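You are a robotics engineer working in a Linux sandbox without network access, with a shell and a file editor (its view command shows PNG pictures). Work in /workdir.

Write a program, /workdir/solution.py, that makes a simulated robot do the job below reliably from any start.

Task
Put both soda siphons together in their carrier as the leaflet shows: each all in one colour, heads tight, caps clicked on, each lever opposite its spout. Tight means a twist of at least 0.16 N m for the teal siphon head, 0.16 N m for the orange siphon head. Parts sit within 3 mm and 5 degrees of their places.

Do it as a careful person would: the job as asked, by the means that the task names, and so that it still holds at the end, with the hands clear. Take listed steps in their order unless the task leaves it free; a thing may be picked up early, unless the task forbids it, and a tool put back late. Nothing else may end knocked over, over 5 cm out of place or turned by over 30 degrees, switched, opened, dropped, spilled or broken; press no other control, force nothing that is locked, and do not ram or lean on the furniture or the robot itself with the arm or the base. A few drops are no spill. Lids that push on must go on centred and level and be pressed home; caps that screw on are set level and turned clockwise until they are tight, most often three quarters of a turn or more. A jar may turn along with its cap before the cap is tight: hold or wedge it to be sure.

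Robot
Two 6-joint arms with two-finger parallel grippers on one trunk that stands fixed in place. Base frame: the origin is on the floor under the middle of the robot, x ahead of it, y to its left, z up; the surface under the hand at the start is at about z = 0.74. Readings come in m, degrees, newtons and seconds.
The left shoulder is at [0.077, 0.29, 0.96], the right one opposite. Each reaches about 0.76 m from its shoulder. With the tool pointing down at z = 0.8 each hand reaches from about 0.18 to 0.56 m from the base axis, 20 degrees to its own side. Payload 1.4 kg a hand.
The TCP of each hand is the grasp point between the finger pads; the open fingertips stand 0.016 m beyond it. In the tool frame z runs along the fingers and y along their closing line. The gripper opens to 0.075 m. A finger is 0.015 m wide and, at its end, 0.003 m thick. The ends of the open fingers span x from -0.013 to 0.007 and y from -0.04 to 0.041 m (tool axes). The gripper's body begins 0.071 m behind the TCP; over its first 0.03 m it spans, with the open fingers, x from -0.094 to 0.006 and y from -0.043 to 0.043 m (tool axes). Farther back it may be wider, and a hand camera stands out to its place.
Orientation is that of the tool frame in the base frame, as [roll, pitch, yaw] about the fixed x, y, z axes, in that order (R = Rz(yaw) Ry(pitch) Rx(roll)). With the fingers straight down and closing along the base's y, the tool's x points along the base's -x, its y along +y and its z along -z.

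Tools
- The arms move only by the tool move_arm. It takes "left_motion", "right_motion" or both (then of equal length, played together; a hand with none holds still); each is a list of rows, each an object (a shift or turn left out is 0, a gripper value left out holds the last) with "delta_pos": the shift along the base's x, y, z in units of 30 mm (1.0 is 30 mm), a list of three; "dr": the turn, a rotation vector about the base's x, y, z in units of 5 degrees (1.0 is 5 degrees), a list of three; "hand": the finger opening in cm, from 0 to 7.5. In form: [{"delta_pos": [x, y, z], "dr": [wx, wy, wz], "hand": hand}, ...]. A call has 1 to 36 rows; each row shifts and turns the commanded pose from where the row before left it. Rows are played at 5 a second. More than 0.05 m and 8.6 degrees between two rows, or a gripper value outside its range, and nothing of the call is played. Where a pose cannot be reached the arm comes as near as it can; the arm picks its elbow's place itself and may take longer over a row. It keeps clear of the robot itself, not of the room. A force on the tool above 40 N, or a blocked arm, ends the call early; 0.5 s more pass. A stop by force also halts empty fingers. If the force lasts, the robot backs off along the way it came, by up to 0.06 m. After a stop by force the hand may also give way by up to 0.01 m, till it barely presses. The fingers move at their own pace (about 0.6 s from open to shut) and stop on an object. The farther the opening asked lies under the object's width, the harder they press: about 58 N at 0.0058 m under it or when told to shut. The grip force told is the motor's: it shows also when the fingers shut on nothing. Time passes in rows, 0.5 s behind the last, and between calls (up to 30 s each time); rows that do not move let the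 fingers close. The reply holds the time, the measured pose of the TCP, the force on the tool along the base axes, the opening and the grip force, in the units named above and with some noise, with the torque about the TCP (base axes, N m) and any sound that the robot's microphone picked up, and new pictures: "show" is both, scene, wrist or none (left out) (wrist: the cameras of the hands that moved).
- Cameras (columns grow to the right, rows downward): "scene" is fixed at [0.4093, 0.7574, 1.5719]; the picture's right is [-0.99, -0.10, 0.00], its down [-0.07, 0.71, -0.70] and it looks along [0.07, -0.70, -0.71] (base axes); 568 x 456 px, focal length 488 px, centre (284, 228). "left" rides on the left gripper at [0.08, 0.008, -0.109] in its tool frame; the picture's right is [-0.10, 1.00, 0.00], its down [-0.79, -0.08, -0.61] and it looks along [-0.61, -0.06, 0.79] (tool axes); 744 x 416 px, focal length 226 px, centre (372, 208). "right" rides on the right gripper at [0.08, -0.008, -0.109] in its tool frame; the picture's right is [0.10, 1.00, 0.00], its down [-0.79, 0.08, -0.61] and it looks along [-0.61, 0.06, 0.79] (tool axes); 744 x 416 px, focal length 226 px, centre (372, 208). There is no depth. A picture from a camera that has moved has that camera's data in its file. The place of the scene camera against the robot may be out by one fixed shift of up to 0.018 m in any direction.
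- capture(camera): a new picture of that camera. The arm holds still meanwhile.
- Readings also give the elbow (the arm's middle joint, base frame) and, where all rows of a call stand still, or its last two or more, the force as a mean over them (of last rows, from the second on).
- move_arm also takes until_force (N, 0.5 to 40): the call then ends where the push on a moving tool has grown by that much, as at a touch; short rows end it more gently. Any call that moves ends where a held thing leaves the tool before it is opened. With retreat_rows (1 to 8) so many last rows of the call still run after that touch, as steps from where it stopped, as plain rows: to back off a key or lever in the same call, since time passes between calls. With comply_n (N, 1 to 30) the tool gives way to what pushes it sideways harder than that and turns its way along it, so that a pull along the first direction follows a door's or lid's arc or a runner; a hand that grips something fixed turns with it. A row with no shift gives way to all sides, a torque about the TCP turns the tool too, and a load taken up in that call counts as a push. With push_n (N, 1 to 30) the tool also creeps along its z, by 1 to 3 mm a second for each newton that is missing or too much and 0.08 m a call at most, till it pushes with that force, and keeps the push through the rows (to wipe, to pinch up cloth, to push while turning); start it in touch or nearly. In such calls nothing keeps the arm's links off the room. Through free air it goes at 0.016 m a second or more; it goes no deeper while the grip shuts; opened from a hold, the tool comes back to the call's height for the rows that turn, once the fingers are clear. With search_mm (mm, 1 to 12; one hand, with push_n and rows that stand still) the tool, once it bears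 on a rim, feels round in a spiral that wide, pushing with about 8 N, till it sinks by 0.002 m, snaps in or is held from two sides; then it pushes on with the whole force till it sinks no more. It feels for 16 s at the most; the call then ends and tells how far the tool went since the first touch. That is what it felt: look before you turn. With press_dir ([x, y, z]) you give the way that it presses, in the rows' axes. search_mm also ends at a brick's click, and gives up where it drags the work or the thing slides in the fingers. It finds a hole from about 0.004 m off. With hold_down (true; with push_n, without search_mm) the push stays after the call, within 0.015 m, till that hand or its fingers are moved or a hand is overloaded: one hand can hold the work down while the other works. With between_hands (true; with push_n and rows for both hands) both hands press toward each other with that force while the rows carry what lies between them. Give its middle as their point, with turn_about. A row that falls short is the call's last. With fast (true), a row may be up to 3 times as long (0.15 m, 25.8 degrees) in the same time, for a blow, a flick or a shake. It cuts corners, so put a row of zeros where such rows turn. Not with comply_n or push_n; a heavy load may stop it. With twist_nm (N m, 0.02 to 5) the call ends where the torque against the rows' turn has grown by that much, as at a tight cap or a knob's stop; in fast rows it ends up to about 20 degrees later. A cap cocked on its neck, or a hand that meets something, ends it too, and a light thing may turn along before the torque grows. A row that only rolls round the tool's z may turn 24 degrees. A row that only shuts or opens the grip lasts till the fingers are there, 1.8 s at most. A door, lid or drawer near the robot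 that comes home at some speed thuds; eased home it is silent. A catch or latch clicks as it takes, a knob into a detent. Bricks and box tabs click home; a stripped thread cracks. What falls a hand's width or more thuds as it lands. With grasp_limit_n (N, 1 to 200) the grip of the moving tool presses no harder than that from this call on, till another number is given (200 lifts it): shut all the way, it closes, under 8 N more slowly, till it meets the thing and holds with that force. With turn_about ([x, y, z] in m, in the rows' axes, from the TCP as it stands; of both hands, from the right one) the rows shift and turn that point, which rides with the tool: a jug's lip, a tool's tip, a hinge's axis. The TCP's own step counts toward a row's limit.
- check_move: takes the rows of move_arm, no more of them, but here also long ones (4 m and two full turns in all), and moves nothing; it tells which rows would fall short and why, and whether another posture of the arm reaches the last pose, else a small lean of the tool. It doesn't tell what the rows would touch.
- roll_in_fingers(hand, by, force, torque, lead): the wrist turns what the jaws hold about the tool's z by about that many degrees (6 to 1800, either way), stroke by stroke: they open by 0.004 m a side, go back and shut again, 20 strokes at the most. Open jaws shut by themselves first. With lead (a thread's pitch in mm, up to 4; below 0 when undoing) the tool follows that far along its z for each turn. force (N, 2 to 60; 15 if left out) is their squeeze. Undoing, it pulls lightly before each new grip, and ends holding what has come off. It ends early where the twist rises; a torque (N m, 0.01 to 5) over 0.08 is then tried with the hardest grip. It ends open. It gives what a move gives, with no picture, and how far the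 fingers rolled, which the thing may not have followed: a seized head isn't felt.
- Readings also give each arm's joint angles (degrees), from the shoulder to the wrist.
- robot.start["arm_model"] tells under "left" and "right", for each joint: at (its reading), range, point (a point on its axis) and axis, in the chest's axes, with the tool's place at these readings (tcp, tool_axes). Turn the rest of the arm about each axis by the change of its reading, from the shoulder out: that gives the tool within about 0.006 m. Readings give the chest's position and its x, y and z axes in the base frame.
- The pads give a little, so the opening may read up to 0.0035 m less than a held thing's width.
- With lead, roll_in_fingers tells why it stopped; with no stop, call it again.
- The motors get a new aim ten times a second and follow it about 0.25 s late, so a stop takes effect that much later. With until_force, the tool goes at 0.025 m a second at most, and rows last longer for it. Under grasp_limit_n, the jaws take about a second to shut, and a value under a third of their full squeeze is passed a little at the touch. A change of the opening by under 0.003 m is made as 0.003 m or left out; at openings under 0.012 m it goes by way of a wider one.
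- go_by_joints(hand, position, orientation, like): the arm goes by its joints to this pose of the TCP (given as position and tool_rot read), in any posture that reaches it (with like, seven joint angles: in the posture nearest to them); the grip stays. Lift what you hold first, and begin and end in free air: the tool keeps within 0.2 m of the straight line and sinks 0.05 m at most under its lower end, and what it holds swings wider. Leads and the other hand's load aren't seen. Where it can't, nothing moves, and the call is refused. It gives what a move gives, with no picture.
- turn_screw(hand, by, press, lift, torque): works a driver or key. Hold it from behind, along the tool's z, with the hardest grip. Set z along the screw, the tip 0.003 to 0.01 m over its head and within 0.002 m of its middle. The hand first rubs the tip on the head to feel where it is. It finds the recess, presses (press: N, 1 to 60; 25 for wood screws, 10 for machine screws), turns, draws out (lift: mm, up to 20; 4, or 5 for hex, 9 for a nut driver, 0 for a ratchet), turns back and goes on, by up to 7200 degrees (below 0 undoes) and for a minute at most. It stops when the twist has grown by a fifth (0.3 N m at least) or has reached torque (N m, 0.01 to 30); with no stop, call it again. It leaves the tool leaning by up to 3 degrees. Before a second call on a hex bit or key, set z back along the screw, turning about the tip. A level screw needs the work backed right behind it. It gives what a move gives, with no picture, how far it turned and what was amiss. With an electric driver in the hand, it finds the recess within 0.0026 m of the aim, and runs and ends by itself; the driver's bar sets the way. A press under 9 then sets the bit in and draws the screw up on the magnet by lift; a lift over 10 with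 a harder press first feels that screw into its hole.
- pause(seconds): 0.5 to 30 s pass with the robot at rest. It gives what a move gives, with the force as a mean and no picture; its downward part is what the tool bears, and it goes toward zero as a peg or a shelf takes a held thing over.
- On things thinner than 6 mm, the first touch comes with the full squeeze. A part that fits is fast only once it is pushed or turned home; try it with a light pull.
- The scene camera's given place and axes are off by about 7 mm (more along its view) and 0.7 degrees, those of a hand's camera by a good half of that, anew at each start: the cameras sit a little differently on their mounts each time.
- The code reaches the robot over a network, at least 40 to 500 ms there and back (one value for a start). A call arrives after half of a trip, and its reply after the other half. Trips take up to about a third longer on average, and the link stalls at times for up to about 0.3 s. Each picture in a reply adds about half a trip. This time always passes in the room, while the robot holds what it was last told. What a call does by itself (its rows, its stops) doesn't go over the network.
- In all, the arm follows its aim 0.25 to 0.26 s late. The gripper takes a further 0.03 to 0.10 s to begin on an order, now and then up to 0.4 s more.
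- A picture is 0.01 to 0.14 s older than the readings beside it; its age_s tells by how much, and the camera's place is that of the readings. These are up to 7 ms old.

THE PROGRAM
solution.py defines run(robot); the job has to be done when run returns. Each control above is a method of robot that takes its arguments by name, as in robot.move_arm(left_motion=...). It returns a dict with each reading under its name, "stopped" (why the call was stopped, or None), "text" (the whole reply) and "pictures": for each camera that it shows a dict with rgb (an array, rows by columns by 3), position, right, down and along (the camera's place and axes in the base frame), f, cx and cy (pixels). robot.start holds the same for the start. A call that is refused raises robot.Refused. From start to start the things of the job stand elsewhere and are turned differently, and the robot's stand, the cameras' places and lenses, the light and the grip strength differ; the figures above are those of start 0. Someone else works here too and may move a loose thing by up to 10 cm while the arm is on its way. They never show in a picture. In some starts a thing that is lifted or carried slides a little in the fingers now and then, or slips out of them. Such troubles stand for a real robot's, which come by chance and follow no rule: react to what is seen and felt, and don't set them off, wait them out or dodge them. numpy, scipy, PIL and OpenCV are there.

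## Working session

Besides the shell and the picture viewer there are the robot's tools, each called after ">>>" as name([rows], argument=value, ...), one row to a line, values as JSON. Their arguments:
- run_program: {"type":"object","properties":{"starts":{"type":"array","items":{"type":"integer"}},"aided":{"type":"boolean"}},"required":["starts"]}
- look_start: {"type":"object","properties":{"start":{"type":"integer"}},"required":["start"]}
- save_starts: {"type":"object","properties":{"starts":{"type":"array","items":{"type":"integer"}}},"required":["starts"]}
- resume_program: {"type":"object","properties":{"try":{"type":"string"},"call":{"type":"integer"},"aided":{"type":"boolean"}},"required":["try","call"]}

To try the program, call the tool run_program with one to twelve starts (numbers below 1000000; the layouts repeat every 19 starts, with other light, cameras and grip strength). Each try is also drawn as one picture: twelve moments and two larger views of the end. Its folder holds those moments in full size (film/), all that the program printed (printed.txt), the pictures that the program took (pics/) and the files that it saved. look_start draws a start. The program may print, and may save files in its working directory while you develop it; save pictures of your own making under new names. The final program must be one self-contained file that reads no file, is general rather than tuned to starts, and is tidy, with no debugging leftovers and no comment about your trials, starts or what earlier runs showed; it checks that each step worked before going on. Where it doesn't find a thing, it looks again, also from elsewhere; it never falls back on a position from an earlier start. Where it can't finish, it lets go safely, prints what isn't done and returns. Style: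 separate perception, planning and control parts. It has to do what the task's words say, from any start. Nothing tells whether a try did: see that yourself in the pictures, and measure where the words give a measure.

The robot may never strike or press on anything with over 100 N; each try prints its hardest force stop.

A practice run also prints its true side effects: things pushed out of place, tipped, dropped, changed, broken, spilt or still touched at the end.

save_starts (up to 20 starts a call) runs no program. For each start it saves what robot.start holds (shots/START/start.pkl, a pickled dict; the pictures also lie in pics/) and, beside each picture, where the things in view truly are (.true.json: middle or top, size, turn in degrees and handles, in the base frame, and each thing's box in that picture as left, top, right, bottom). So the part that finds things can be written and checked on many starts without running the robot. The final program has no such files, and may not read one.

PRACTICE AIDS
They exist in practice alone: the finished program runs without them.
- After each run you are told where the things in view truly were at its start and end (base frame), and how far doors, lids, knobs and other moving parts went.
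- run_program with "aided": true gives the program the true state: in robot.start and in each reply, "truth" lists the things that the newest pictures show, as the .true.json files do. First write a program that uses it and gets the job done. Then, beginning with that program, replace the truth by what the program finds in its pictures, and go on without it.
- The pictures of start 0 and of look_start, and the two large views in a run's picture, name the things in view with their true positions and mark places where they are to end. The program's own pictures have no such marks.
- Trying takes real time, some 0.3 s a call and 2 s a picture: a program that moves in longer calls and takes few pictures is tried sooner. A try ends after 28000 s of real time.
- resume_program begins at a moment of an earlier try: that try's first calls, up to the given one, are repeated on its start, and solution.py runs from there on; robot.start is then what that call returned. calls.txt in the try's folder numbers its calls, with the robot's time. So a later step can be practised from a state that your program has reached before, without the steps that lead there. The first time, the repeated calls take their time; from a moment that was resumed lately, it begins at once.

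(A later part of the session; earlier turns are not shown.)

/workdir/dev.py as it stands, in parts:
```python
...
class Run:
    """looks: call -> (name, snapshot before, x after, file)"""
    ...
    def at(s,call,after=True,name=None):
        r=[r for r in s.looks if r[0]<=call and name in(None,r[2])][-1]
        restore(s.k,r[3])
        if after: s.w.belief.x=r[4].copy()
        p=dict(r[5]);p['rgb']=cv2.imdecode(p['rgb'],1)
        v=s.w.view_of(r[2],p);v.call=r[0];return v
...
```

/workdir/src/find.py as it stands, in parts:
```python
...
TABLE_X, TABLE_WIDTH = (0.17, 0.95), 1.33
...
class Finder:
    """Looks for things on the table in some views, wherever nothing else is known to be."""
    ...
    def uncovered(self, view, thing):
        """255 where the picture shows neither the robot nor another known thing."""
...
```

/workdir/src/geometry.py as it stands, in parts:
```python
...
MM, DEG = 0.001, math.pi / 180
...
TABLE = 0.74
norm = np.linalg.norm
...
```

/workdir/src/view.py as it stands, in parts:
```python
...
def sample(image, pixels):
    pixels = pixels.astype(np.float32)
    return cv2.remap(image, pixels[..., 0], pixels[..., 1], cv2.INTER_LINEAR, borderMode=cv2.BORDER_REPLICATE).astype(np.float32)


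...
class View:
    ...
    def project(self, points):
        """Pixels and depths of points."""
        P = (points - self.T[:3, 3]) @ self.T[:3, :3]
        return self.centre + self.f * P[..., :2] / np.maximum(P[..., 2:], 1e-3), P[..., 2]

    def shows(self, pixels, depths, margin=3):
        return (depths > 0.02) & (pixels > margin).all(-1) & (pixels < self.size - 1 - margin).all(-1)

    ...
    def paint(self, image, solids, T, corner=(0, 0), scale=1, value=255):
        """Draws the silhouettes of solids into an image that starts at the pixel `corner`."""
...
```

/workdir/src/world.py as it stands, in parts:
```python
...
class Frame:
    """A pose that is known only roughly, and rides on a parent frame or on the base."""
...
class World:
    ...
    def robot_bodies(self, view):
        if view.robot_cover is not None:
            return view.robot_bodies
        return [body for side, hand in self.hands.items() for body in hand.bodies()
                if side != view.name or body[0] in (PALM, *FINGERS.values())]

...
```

View /workdir/v/a.png

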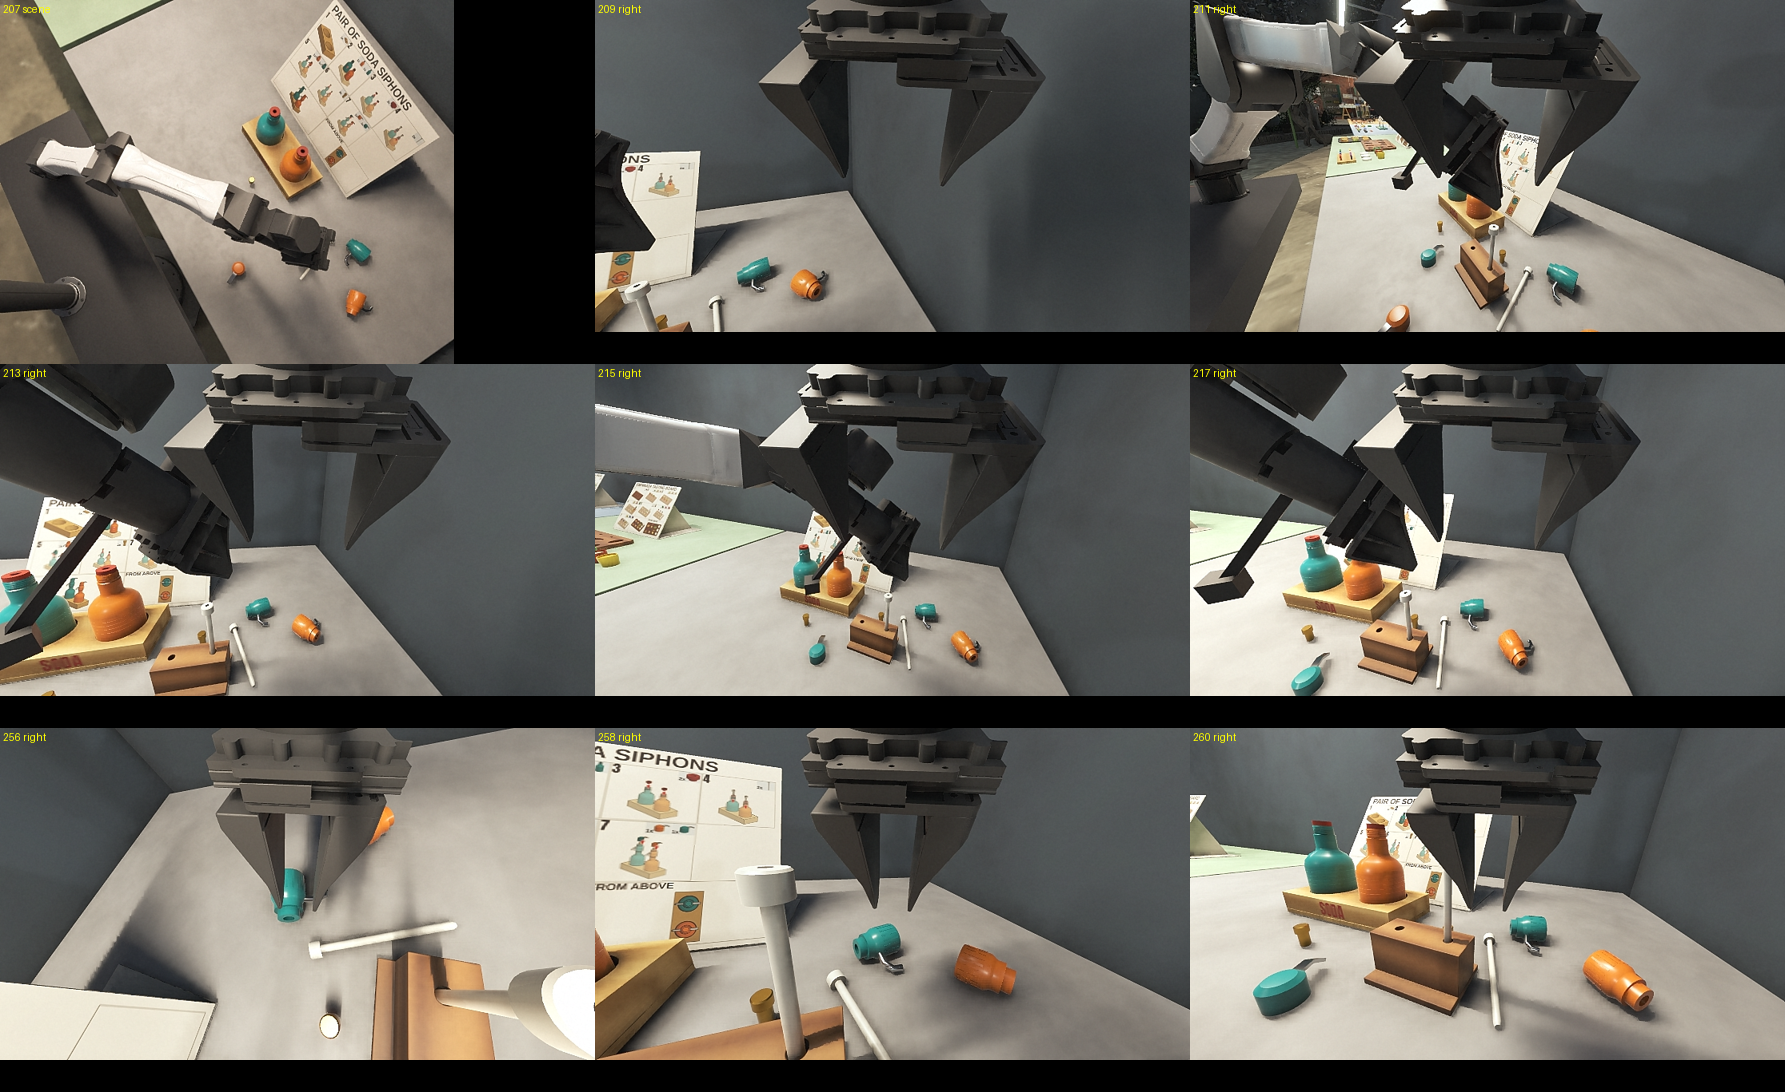

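```bash
cd /workdir && for d in runs/02[0-9]_start*; do n=$(grep -c " take " $d/log.txt); s=$(grep -c "DROPPING" $d/log.txt); e=$(grep "SETBACK" $d/log.txt | grep -c "left the tool\|slipped"); sh=$(grep "SETBACK" $d/log.txt | grep -c "shifted\|isn't where"); echo "$d takes $n injected $s slips $e moved $sh"; done | awk '$3>3'; grep -l "DROPPING white tube" runs/*/log.txt; cat src/debug.py
```

```text
runs/026_start19 takes 10 injected 0 slips 0 moved 0
runs/026_start20 takes 12 injected 0 slips 0 moved 0
runs/026_start21 takes 9 injected 0 slips 1 moved 0
runs/026_start23 takes 10 injected 0 slips 0 moved 0
runs/026_start24 takes 8 injected 0 slips 0 moved 0
runs/026_start25 takes 10 injected 0 slips 0 moved 0
runs/026_start26 takes 15 injected 0 slips 0 moved 1
runs/026_start28 takes 6 injected 0 slips 0 moved 0
runs/026_start29 takes 4 injected 0 slips 1 moved 0
runs/026_start30 takes 11 injected 0 slips 0 moved 0
runs/026_start31 takes 8 injected 0 slips 1 moved 0
runs/026_start34 takes 9 injected 0 slips 0 moved 0
runs/027_start22 takes 17 injected 0 slips 0 moved 8
runs/027_start27 takes 7 injected 0 slips 0 moved 1
runs/027_start32 takes 18 injected 0 slips 0 moved 5
runs/027_start35 takes 23 injected 0 slips 0 moved 8
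runs/027_start36 takes 15 injected 0 slips 0 moved 9
runs/027_start37 takes 8 injected 0 slips 0 moved 0
runs/027_start40 takes 13 injected 1 slips 0 moved 0
runs/027_start42 takes 13 injected 1 slips 0 moved 1
runs/027_start43 takes 5 injected 0 slips 0 moved 0
runs/027_start48 takes 24 injected 1 slips 0 moved 9
runs/027_start50 takes 5 injected 0 slips 0 moved 0
runs/029_start38 takes 18 injected 1 slips 1 moved 0
runs/029_start39 takes 13 injected 1 slips 0 moved 0
runs/029_start41 takes 12 injected 0 slips 0 moved 2
runs/029_start44 takes 17 injected 1 slips 0 moved 1
runs/029_start45 takes 14 injected 1 slips 0 moved 0
runs/029_start46 takes 15 injected 0 slips 0 moved 1
runs/029_start47 takes 11 injected 1 slips 0 moved 2
runs/029_start49 takes 76 injected 0 slips 1 moved 0
runs/029_start51 takes 16 injected 0 slips 0 moved 0
runs/029_start52 takes 15 injected 0 slips 1 moved 1
runs/029_start54 takes 17 injected 0 slips 1 moved 0
runs/029_start56 takes 14 injected 0 slips 0 moved 0
runs/029_start47/log.txt
# ---- development only
import pickle, time, traceback, sys, os, json
np.set_printoptions(precision=2, suppress=True, linewidth=200)
DEV = json.load(open('/workdir/dev.json'))
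class Log:
    f = open('log.txt', 'w', buffering=1); data = open('log.pkl', 'wb'); calls = 0; clock = 0; depth = 0; worker = None; looks = 0; t0 = time.time()
def note(*a): print(f'{Log.calls:4d} {Log.clock:6.1f} ' + '  ' * Log.depth + ' '.join(str(x) for x in a), file=Log.f)
def record(*a): pickle.dump((Log.calls, *a), Log.data); Log.data.flush()
def mmdeg(v): return np.array2string(np.asarray(v) / six(MM, DEG), precision=1, floatmode='fixed')
def snapshot(k):
    w = k.world; frames = [w.cameras['scene'], *w.things, *w.hands.values()]
    return dict(x=w.belief.x.copy(), P=w.belief.P.copy(), balances=w.balances, edge=w.table_edge,
                things=[dict(local=t.local, parent=None if t.parent is None else frames.index(t.parent), found=t.found, missed=t.missed, upset=t.upset, firm=t.firm, play=t.play) for t in w.things],
                steps=[(st.tries, {n: v for n, v in st.action.args[0].__dict__.items() if not isinstance(v, (Thing, Joint))}, w.things.index(getattr(st.action.args[0], 'part', w.carrier))) for st in getattr(k, 'all_steps', [])],
                cams={n: c.local for n, c in w.cameras.items()},
                hands={s: dict(reading=h.reading, causes=h.causes, gap=h.gap, last_way=h.last_way) for s, h in w.hands.items()},
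                arms={h.side: {n: np.copy(v) if isinstance(v, np.ndarray) else v for n, v in a.__dict__.items() if n not in ('robot', 'world', 'hand')} for h, a in k.arms.items()})
def restore(k, s):
    w = k.world; frames = [w.cameras['scene'], *w.things, *w.hands.values()]
    w.belief.x, w.belief.P, w.balances = s['x'].copy(), s['P'].copy(), s['balances']
    w.table_edge = s.get('edge', -0.7)
    for t, d in zip(w.things, s['things']):
        t.__dict__.update(d); t.parent = None if d['parent'] is None else frames[d['parent']]
    for n, c in w.cameras.items(): c.local = s['cams'][n]
    for st, (tries, d, i) in zip(k.steps() if s.get('steps') else [], s.get('steps', [])):
        st.tries = tries; st.action.args[0].__dict__.update(d)
        if hasattr(st.action.args[0], 'part'): st.action.args[0].part = w.things[i]
    for n, h in w.hands.items():
        h.__dict__.update(s['hands'][n]); k.arms[h].__dict__.update({a: b for a, b in s['arms'][n].items() if a != 'burden' and not (a in ('leads', 'kicks') and abs(b).max() < 0.2)})
def records(run):
    f = open(f'/workdir/runs/{run}/log.pkl', 'rb')
    while True:
        try: yield pickle.load(f)
        except Exception: return
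class Spy:
    def __init__(s, robot): s.robot, s.start, s.Refused, s.truth = robot, robot.start, robot.Refused, None
    def __getattr__(s, name):
        def call(**k):
            if time.time() - Log.t0 > float(DEV.get('cap', 7000)) or time.process_time() > 900: note('TIMECAP'); raise SystemExit
            out = getattr(s.robot, name)(**k)
            Log.calls += 1; Log.clock = out.get('clock', Log.clock); s.truth = out.get('truth', s.truth)
            extra = [l for l in out['text'].split('\n') if l and not l.startswith(('left_', 'right_', 'chest', 'clock', 'left joints', 'right joints', 'stops so far'))]
            extra = [l for l in extra if not l.startswith('truth')]
            if extra and name != 'capture': note('  TEXT', extra)
            record('call', name, k, {n: v for n, v in out.items() if n != 'pictures'})
            return out
        return call
def traced(cls, name, say=lambda *a, **k: '', after=None):
    f = getattr(cls, name)
    def g(*a, **k):
        s = say(*a, **k)
        if s is not None: note(name, s)
        Log.depth += s is not None
        try: r = f(*a, **k)
        except Setback as e:
            if not hasattr(e, 'told'): e.told = 1; note('SETBACK', e)
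            raise
        finally: Log.depth -= s is not None
        if after: after(r, *a, **k)
        return r
    setattr(cls, name, g)
def legsay(k, part, leg): return f'{part.name} {leg.hand.side} lean {math.degrees(math.acos(-leg.grasp[2, 2])):.0f} at {leg.place[:3, 3]} q {np.round(leg.hand.readings_for(leg.tool) / DEG)}'
_view_of = World.view_of
def view_of(w, name, picture):
    v = _view_of(w, name, picture); v.picture = picture; return v
World.view_of = view_of
_track = World.track
def track(w, view):
    before = snapshot(Log.worker); c0 = view.camera.T; T0 = {t: inverse(c0) @ t.T for t in w.known()}
    r = _track(w, view)
    record('look', view.name, before, w.belief.x.copy(), {**view.picture, 'rgb': cv2.imencode('.png', view.picture['rgb'])[1]})
    c1 = view.camera.T
    jump = lambda t: norm(carry(T0[t], t.shape.middle) - carry(inverse(c1), t.middle)) / MM
    note('look', view.name, 'cam', '%.1fmm %.2fdeg' % (norm(c1[:3, 3] - c0[:3, 3]) / MM, norm(rotation_vector(c1 @ inverse(c0))) / DEG),
         ' '.join(f'{t.colour[0]}{t.kind}:{s.length:.0f}/{10 * min(s.coloured, .94):.0f}{10 * min(s.edged, .94):.0f}' + (f'^{jump(t):.1f}' if jump(t) > 1 else '') for t, s in r.items() if s.length > 25),
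         *[f'MISSED:{t.name}' for t in w.known() if t.missed])
    return r
World.track = track
_run, _pulse = Arm.run, Arm.pulse
def run_(a, path, *x, **k):
    q0 = a.hand.reading; leads = a.leads.copy(); _run(a, path, *x, **k)
    record('run', a.hand.side, q0, path, a.hand.reading, leads, a.burden[2])
    note('run', a.hand.side, len(path), 'rows miss', np.round((a.hand.reading - path[-1]) / DEG, 1), mmdeg(mismatch(forward(path[-1]), forward(a.hand.reading))))
def pulse_(a, turns):
    q0 = a.hand.reading; kicks = a.kicks.copy(); _pulse(a, turns)
    record('pulse', a.hand.side, q0, turns, a.hand.reading, kicks, a.leads.copy(), a.burden[2])
    if DEV.get('pulses'): note('pulse', turns / DEG, '->', (a.hand.reading - q0) / DEG)
Arm.run, Arm.pulse = run_, pulse_
_trim = Arm.trim
def trim_(a, tool, tolerance, point=None, axes=np.eye(3), **k):
    n = Log.calls; held = np.zeros(3) if point is None else carry(inverse(a.hand.T), point)
    e = lambda: mmdeg(a.error(tool, carry(a.hand.T, held), tolerance, axes)[0] * tolerance)
    e0 = e(); r = _trim(a, tool, tolerance, point, axes, **k); note('trim', Log.calls - n, 'calls', e0, '->', e(), r); return r
Arm.trim = trim_
traced(Arm, 'fingers', lambda *a, **k: None, lambda r, a, *x, **k: note('fingers', x, f'{a.hand.gap / MM:.1f}'))
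traced(Handler, 'take', legsay); traced(Handler, 'set_down', legsay); traced(Handler, 'recover'); traced(Handler, 'put_aside'); traced(Handler, 'take_anyhow', lambda k, p: p.name)
traced(Scout, 'shows_in', lambda k, p, s, *a: f'{p.name} in {s.name}', lambda r, *a: note('shows', r))
traced(Scout, 'search', lambda k, t: t.name); traced(Scout, 'park', lambda k, h: h.side); traced(Scout, 'survey', after=lambda r, k: compare(k))
traced(Scout, 'watch', lambda k, h, *a, **kw: h.side, lambda r, k, h, p, **kw: note('watching', r, 'from', (h.camera.T[:3, 3] - p.mean(0)) / MM))
traced(Finder, 'candidates', lambda *a: None, lambda r, f, t, *a: note('find', t.name, [f'{a:.2f}/{math.degrees(angle_between(T[:3, 2], UP)):.0f}' for T, a, v in r], r[0][0][:3, 3] if r else None))
traced(Finder, 'trial', lambda *a: None, lambda r, f, t, T, v: note('trial', f'{r:.2f}', T[:3, 2]))
traced(Fitter, 'look_at_joint', lambda *a: None, lambda r, k, h, j, *a: note('OFFSET', mmdeg(j.offset()), '+-', mmdeg(j.part.doubt(j.base, j.part.T[:3, 3]))))
traced(Fitter, 'line_up', lambda k, h, j, *a: f'{h.side} q {np.round(h.reading / DEG)}')
traced(Fitter, 'enter', lambda *a: '', lambda r, k, h, j, *a: note('entered', mmdeg(j.offset())))
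traced(Fitter, 'push_home', lambda *a: '', lambda r, k, h, j, *a: note('home', mmdeg(j.offset())))
traced(Fitter, 'confirm', lambda *a: '', lambda r, k, j, *a: note('confirmed', r, mmdeg(j.offset()), [(t['centre'], t['tilt'], t['yaw'], t['foot_top_z'][0]) for t in k.robot.truth or [] if t['name'].endswith(j.part.kind) and norm(np.array(t['centre'][:2]) - j.part.T[:2, 3]) < 0.045]))
traced(Assembler, 'stroke', lambda *a, **kw: None, lambda r, k, t, s, angle, push, **kw: note('STROKE', f'{angle / DEG:.0f} push {push} Mz {r:.2f} turned {t.turned / DEG:.0f} height {t.height() / MM:.1f} spin {heading(t.head.T[:2, 0]) / DEG:.0f}', yaws(k, t.head.colour)))
traced(Assembler, 'sweep_for', lambda *a: None, lambda s, *a: note('sweep', s.hand.side, s.first / DEG, s.last / DEG))
_check_spin = Scout.check_spin
def check_spin(k, t, n, **kw):
    T = t.T; r = _check_spin(k, t, n, **kw); d = heading((inverse(T) @ t.T)[:2, 0]) / DEG
    note('RESPUN', t.name, round(d, 1), 'now', round((heading(t.T[:2, 0]) / DEG + 270) % 360 - 180, 1), r, yaws(k, t.colour))
    return r
Scout.check_spin = check_spin
def yaws(k, colour): return [(t['name'].split()[-1], t['yaw'], t['foot_top_z'][0]) for t in k.robot.truth or [] if t['name'].startswith(colour)]
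def compare(k): note('FOUND', f'edge {k.world.table_edge:.3f} vs {k.world.carrier.T[1, 3] - 0.64:.3f}', *[f'{t.colour[0]}{t.kind}' + (np.array2string(t.middle[:2], precision=3) if t.found else '??') for t in k.world.things])
_steps = Assembler.steps
def steps_(k):
    if not hasattr(k, 'all_steps'): k.all_steps = _steps(k)
    return k.all_steps
Assembler.steps = steps_
_attempt = Assembler.attempt
def attempt_(k, action, recovering):
    f = getattr(action, 'func', action); a = getattr(action, 'args', ()); what = a and (getattr(a[0], 'part', None) or a[0].head)
    name = f.__name__ + (' ' + what.name if what else '')
    if f.__name__ == 'g': name = 'survey'
    if name in ('survey', 'clear_the_way') and DEV.get('resume'): return True
    record('step', name, snapshot(k)); note('STEP', name)
    if DEV.get('stop') and DEV['stop'].replace('_', ' ') in name: raise SystemExit
    def action(action=action):
        try: action()
        except ValueError: note('VALUEERROR', traceback.format_exc()); raise
    Log.depth = 1; r = _attempt(k, action, recovering); Log.depth = 0; Log.last = name
    Log.setbacks = getattr(Log, 'setbacks', 0) + (not r)
    if Log.setbacks >= int(DEV.get('setbacks', 99)): raise SystemExit
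    return r
Assembler.attempt = attempt_
START = os.getcwd().split('start')[-1]
def wanted(option, kind): return f'{START}:{kind}' in DEV.get(option, '').split(',')
_take = Handler.take
def take_(k, part, leg):
    _take(k, part, leg)
    if part.parent not in k.arms: return
    if wanted('spin', part.kind) and not hasattr(Log, 'spun'):
        Log.spun = True; note('SPINNING'); part.put(part.T @ turn('z', 14 * DEG), part.parent)
    if wanted('drop', part.kind) and not hasattr(Log, 'dropped' + part.kind):
        setattr(Log, 'dropped' + part.kind, 1); arm, hand = k.arms[leg.hand], leg.hand; gap = arm.grip_gap; note('DROPPING', part.name)
        if part.kind == 'tube': arm.glide(shift(-0.02, 0.09 * np.sign(hand.T[1, 3] - k.world.carrier.T[1, 3])) @ hand.T)
        else: arm.glide(shift(z=0.03) @ hand.T)
        arm.fingers(hand.gap + 0.01); arm.fingers(0, 20); arm.grip_gap = gap; arm.check_grip()
Handler.take = take_
_init = Scout.__init__
def init_(k, robot):
    Log.worker = k; _init(k, robot)
Scout.__init__ = init_
def resumed(robot):
    """The assembler as it was at that call of that run."""
    name, call = DEV['resume'].split(':'); call = int(call); start = snap = None
    for r in records(name):
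        if r[1] == 'start': start = r[2]
        if r[0] <= call and r[1] in ('look', 'step', 'mark'): snap = r[3] if r[1] == 'look' else r[-1]; at = r[0]
    now, robot.start = robot.start, start; record('start', start)
    k = Assembler(robot); restore(k, snap); Log.calls, Log.clock = call, now['clock']; robot.truth = now.get('truth')
    note('RESUMED', name, call, 'snapshot of', at, [np.round((h.joints_in(now) - h.reading) / DEG, 1) for h in k.arms])
    return k
def mark(k, label=''): note('MARK', label); record('mark', label, snapshot(k))
def truth(k, *names):
    for t in k.robot.truth or []:
        if any(n in t['name'] for n in names): note('TRUTH', t['name'], t['centre'], 'yaw', t['yaw'], 'tilt', t['tilt'], t['foot_top_z'], {n: v for n, v in t.items() if n not in ('name', 'centre', 'yaw', 'tilt', 'foot_top_z', 'size')})
_main = run
def run(robot):
    t0 = time.time(); robot = Spy(robot); note('BEGIN', time.strftime('%X'), os.getcwd(), 'layout', int(START) % 19 if START.isdigit() else START)
    try:
        if DEV.get('resume'): k = resumed(robot)
        else: record('start', robot.start); k = None
        if DEV.get('script'): exec(open('/workdir/' + DEV['script']).read(), globals()); script(k or Assembler(robot))
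        elif k: k.work()
        else: _main(robot)
    except SystemExit: pass
    except Exception:
        s = traceback.format_exc(); note(s); print(s[-200:])
    note('END', time.strftime('%X'))
    print(f'{getattr(Log, "last", 0)}: {Log.calls} calls, {Log.clock:.0f} s, real {time.time() - t0:.0f} s, cpu {time.process_time():.0f} s, {__import__("resource").getrusage(0).ru_maxrss // 1024} MB')
```

```bash
cd /workdir && for d in 026_start21 026_start29 026_start31 029_start38 029_start49 029_start52 029_start54; do echo "== $d"; grep -B12 "SETBACK.*\(left the tool\|slipped\)" runs/$d/log.txt | grep " take \|SETBACK\|fingers\|STEP\|DROPP\|line_up\|set_down" | cut -c1-170; done; grep -h "SETBACK" runs/029*/log.txt | cut -c13- | sed 's/^ *//; s/row [0-9]*/row N/' | sort | uniq -c | sort -rn | head -30
```

```text
== 026_start21
 210  305.4     SETBACK stopped in row 2 (right hand): the held thing left the tool; the commanded pose is now the measured one
== 026_start29
  60  130.9 STEP fit orange bottle
  60  130.9   take orange bottle right lean 60 at [0.57 0.14 0.74] q [40. 56. 64. -2.  5.  2.]
  73  159.3     fingers (0, 40) 29.4
  76  164.4     SETBACK stopped in row 7 (right hand): the held thing left the tool; the commanded pose is now the measured one
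== 026_start31
 427  714.8 STEP fit orange head
 427  714.8   take orange head right lean 135 at [ 0.69 -0.31  0.76] q [  3.  71.  52.  15. -23. -25.]
 437  730.5     fingers (0, 40) 40.5
 440  734.4     SETBACK stopped in row 8 (right hand): the held thing left the tool; the commanded pose is now the measured one
== 029_start38
  26   50.0 STEP clear_the_way
  26   50.0 STEP fit teal bottle
  26   50.0   take teal bottle left lean 52 at [0.46 0.41 0.74] q [ 15.   8. 138. -21.  -0.   3.]
  32   79.4     fingers (0, 40) 29.1
  35   83.8     SETBACK stopped in row 7 (left hand): the held thing left the tool; the commanded pose is now the measured one
== 029_start49
 736 1294.7   take orange cap right lean 8 at [ 0.54 -0.32  0.74] q [-2. 62. 60. 47. -3. -6.]
 751 1314.0     fingers (0, 25) 32.8
 753 1316.2   set_down orange cap right lean 8 at [0.3  0.   0.74] q [ 51.  39. 103.  35. -10. -94.]
 757 1328.7     SETBACK stopped in row 1 (right hand): the held thing left the tool; the commanded pose is now the measured one
== 029_start52
 765 1298.1     take orange cap right lean 59 at [ 0.75 -0.52  0.74] q [-18.  82.  38.  -0.  11.  34.]
 774 1340.4       SETBACK stopped in row 1 (right hand): the held thing left the tool; the commanded pose is now the measured one
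== 029_start54
 163  322.1 STEP fit white tube
 163  322.1   take white tube left lean 60 at [ 0.52 -0.21  0.75] q [-49.  56.  61.   1.   1.   3.]
 181  357.3     fingers (0, 20) 16.7
 184  362.6     SETBACK stopped in row 8 (left hand): the held thing left the tool; the commanded pose is now the measured one
      4 SETBACK the left hand finds no free way
      4 SETBACK the fingers missed the orange head
      4 SETBACK no hand can get at the orange head
      3 SETBACK the orange head isn't where it was
      2 SETBACK the white tube isn't where it was
      2 SETBACK the orange cap doesn't go in
      2 SETBACK stopped in row N (right hand): the held thing left the tool; the commanded pose is now the measured one
      2 SETBACK stopped in row N (right hand): the force on the tool passed its limit at 40 N (the readings are from after the stop); the commanded pose is now the measured one
      2 SETBACK stopped in row N (left hand): the held thing left the tool; the commanded pose is now the measured one
      1 SETBACK the teal cap isn't where it was
      1 SETBACK the orange cap isn't where it was
      1 SETBACK no hand can get at the white tube
```

```bash
cd /workdir && cat > t83.py <<'E'
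exec(open('/workdir/dev.py').read())
def streaks(self, thing, near, dbg=None):
    cell, height = 2 * MM, TABLE + 6 * MM
    grid = np.stack(np.broadcast_arrays(np.arange(*TABLE_X, cell)[:, None], self.world.table_edge + np.arange(0, TABLE_WIDTH, cell), height), -1)
    total, weights = 0, 0.5
    for view in self.views:
        pixels, depths = view.project(grid)
        free = self.uncovered(view, thing)
        view.paint(free, self.world.leaflet.shape.solids, self.world.leaflet.T, value=0)
        seen = view.shows(pixels, depths) * (sample(free, pixels) > 127) * np.minimum(2 * MM * view.f / np.maximum(depths, 0.02), 1)
        ridge = cv2.morphologyEx(sample(view.light, pixels), cv2.MORPH_TOPHAT, cv2.getStructuringElement(cv2.MORPH_ELLIPSE, (11, 11)))
        total, weights = total + seen * np.minimum(ridge / 20, 1), weights + seen
    mean = (total / weights).astype(np.float32)
    offs = np.stack(np.meshgrid(*[np.arange(-37, 38) * cell] * 2, indexing='ij'), -1)
    out = []
    for yaw in np.arange(0, 180, 3) * DEG:
        a, b = abs(offs @ (math.cos(yaw), math.sin(yaw))), abs(offs @ (-math.sin(yaw), math.cos(yaw)))
        inner, outer = (a < 0.071) & (b < 3 * MM), (a < 0.071) & (abs(b - 13 * MM) < 3 * MM)
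        s = cv2.filter2D(mean, -1, (inner / inner.sum() - outer / outer.sum()).astype(np.float32))
        i = np.unravel_index(s.argmax(), s.shape)
        out.append((s[i], grid[i], yaw))
    if dbg is not None: dbg.append(Image.fromarray((255 * mean[::-1, ::-1]).astype(np.uint8)).convert('RGB'))
    return sorted(out, key=lambda o: -o[0])
r=Run(sys.argv[1]);w=r.w;dbg=[]
for last,n in [map(int,a.split(':')) for a in sys.argv[2:]]:
    calls=[l[0] for l in r.looks if l[0]<=last][-n:];V=[]
    w.views=[];w.spare_frames=[Frame(w.belief) for _ in range(0)]
    for c in calls:
        v=r.at(c);v.T=v.camera.T;v.robot_bodies=w.robot_bodies(v);v.robot_cover=np.zeros(v.size[::-1],np.uint8)
        for shape,T,_ in v.robot_bodies: v.paint(v.robot_cover,shape.solids,T)
        class C: pass
        c_=C();c_.T=v.T.copy();v.camera=c_;V.append(v)
    tube=next((t for t in w.tubes if not t.found),w.tubes[0]);t0=time.time()
    o=streaks(Finder(w,V),tube,None,dbg);ch=[]
    for s,p,y in o:
        if all(norm(p-q)>0.04 for _,q,_ in ch): ch.append((s,p,y))
    print(last,n,f'{time.time()-t0:.1f}s',[(f'{s:.2f}',np.round(p[:2],3).tolist(),round(y/DEG)) for s,p,y in ch[:3]])
grid(dbg,3)
E
python3 t83.py 029_start47 209:3 211:4 213:5 215:6 217:7 221:3 237:3 256:3 260:5
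```

```text
209 3 0.8s [('0.35', [0.52, -0.23], 18), ('0.27', [0.562, -0.216], 24), ('0.27', [0.852, -0.14], 177)]
211 4 1.2s [('0.59', [0.526, -0.228], 18), ('0.34', [0.572, -0.214], 12), ('0.31', [0.478, -0.246], 27)]
213 5 1.2s [('0.63', [0.532, -0.226], 21), ('0.35', [0.576, -0.212], 12), ('0.31', [0.484, -0.244], 27)]
215 6 1.2s [('0.67', [0.532, -0.226], 21), ('0.33', [0.488, -0.244], 27), ('0.27', [0.576, -0.212], 9)]
217 7 1.3s [('0.69', [0.532, -0.226], 21), ('0.36', [0.572, -0.214], 12), ('0.26', [0.472, -0.252], 30)]
221 3 1.0s [('0.55', [0.532, -0.226], 18), ('0.32', [0.572, -0.214], 12), ('0.29', [0.472, -0.25], 27)]
237 3 1.1s [('0.20', [0.184, 0.314], 93), ('0.20', [0.184, 0.132], 87), ('0.18', [0.522, -0.236], 15)]
256 3 0.9s [('0.65', [0.522, -0.23], 18), ('0.53', [0.802, -0.112], 9), ('0.36', [0.862, -0.104], 6)]
260 5 1.0s [('0.63', [0.524, -0.23], 18), ('0.38', [0.79, -0.114], 9), ('0.34', [0.574, -0.214], 12)]
```

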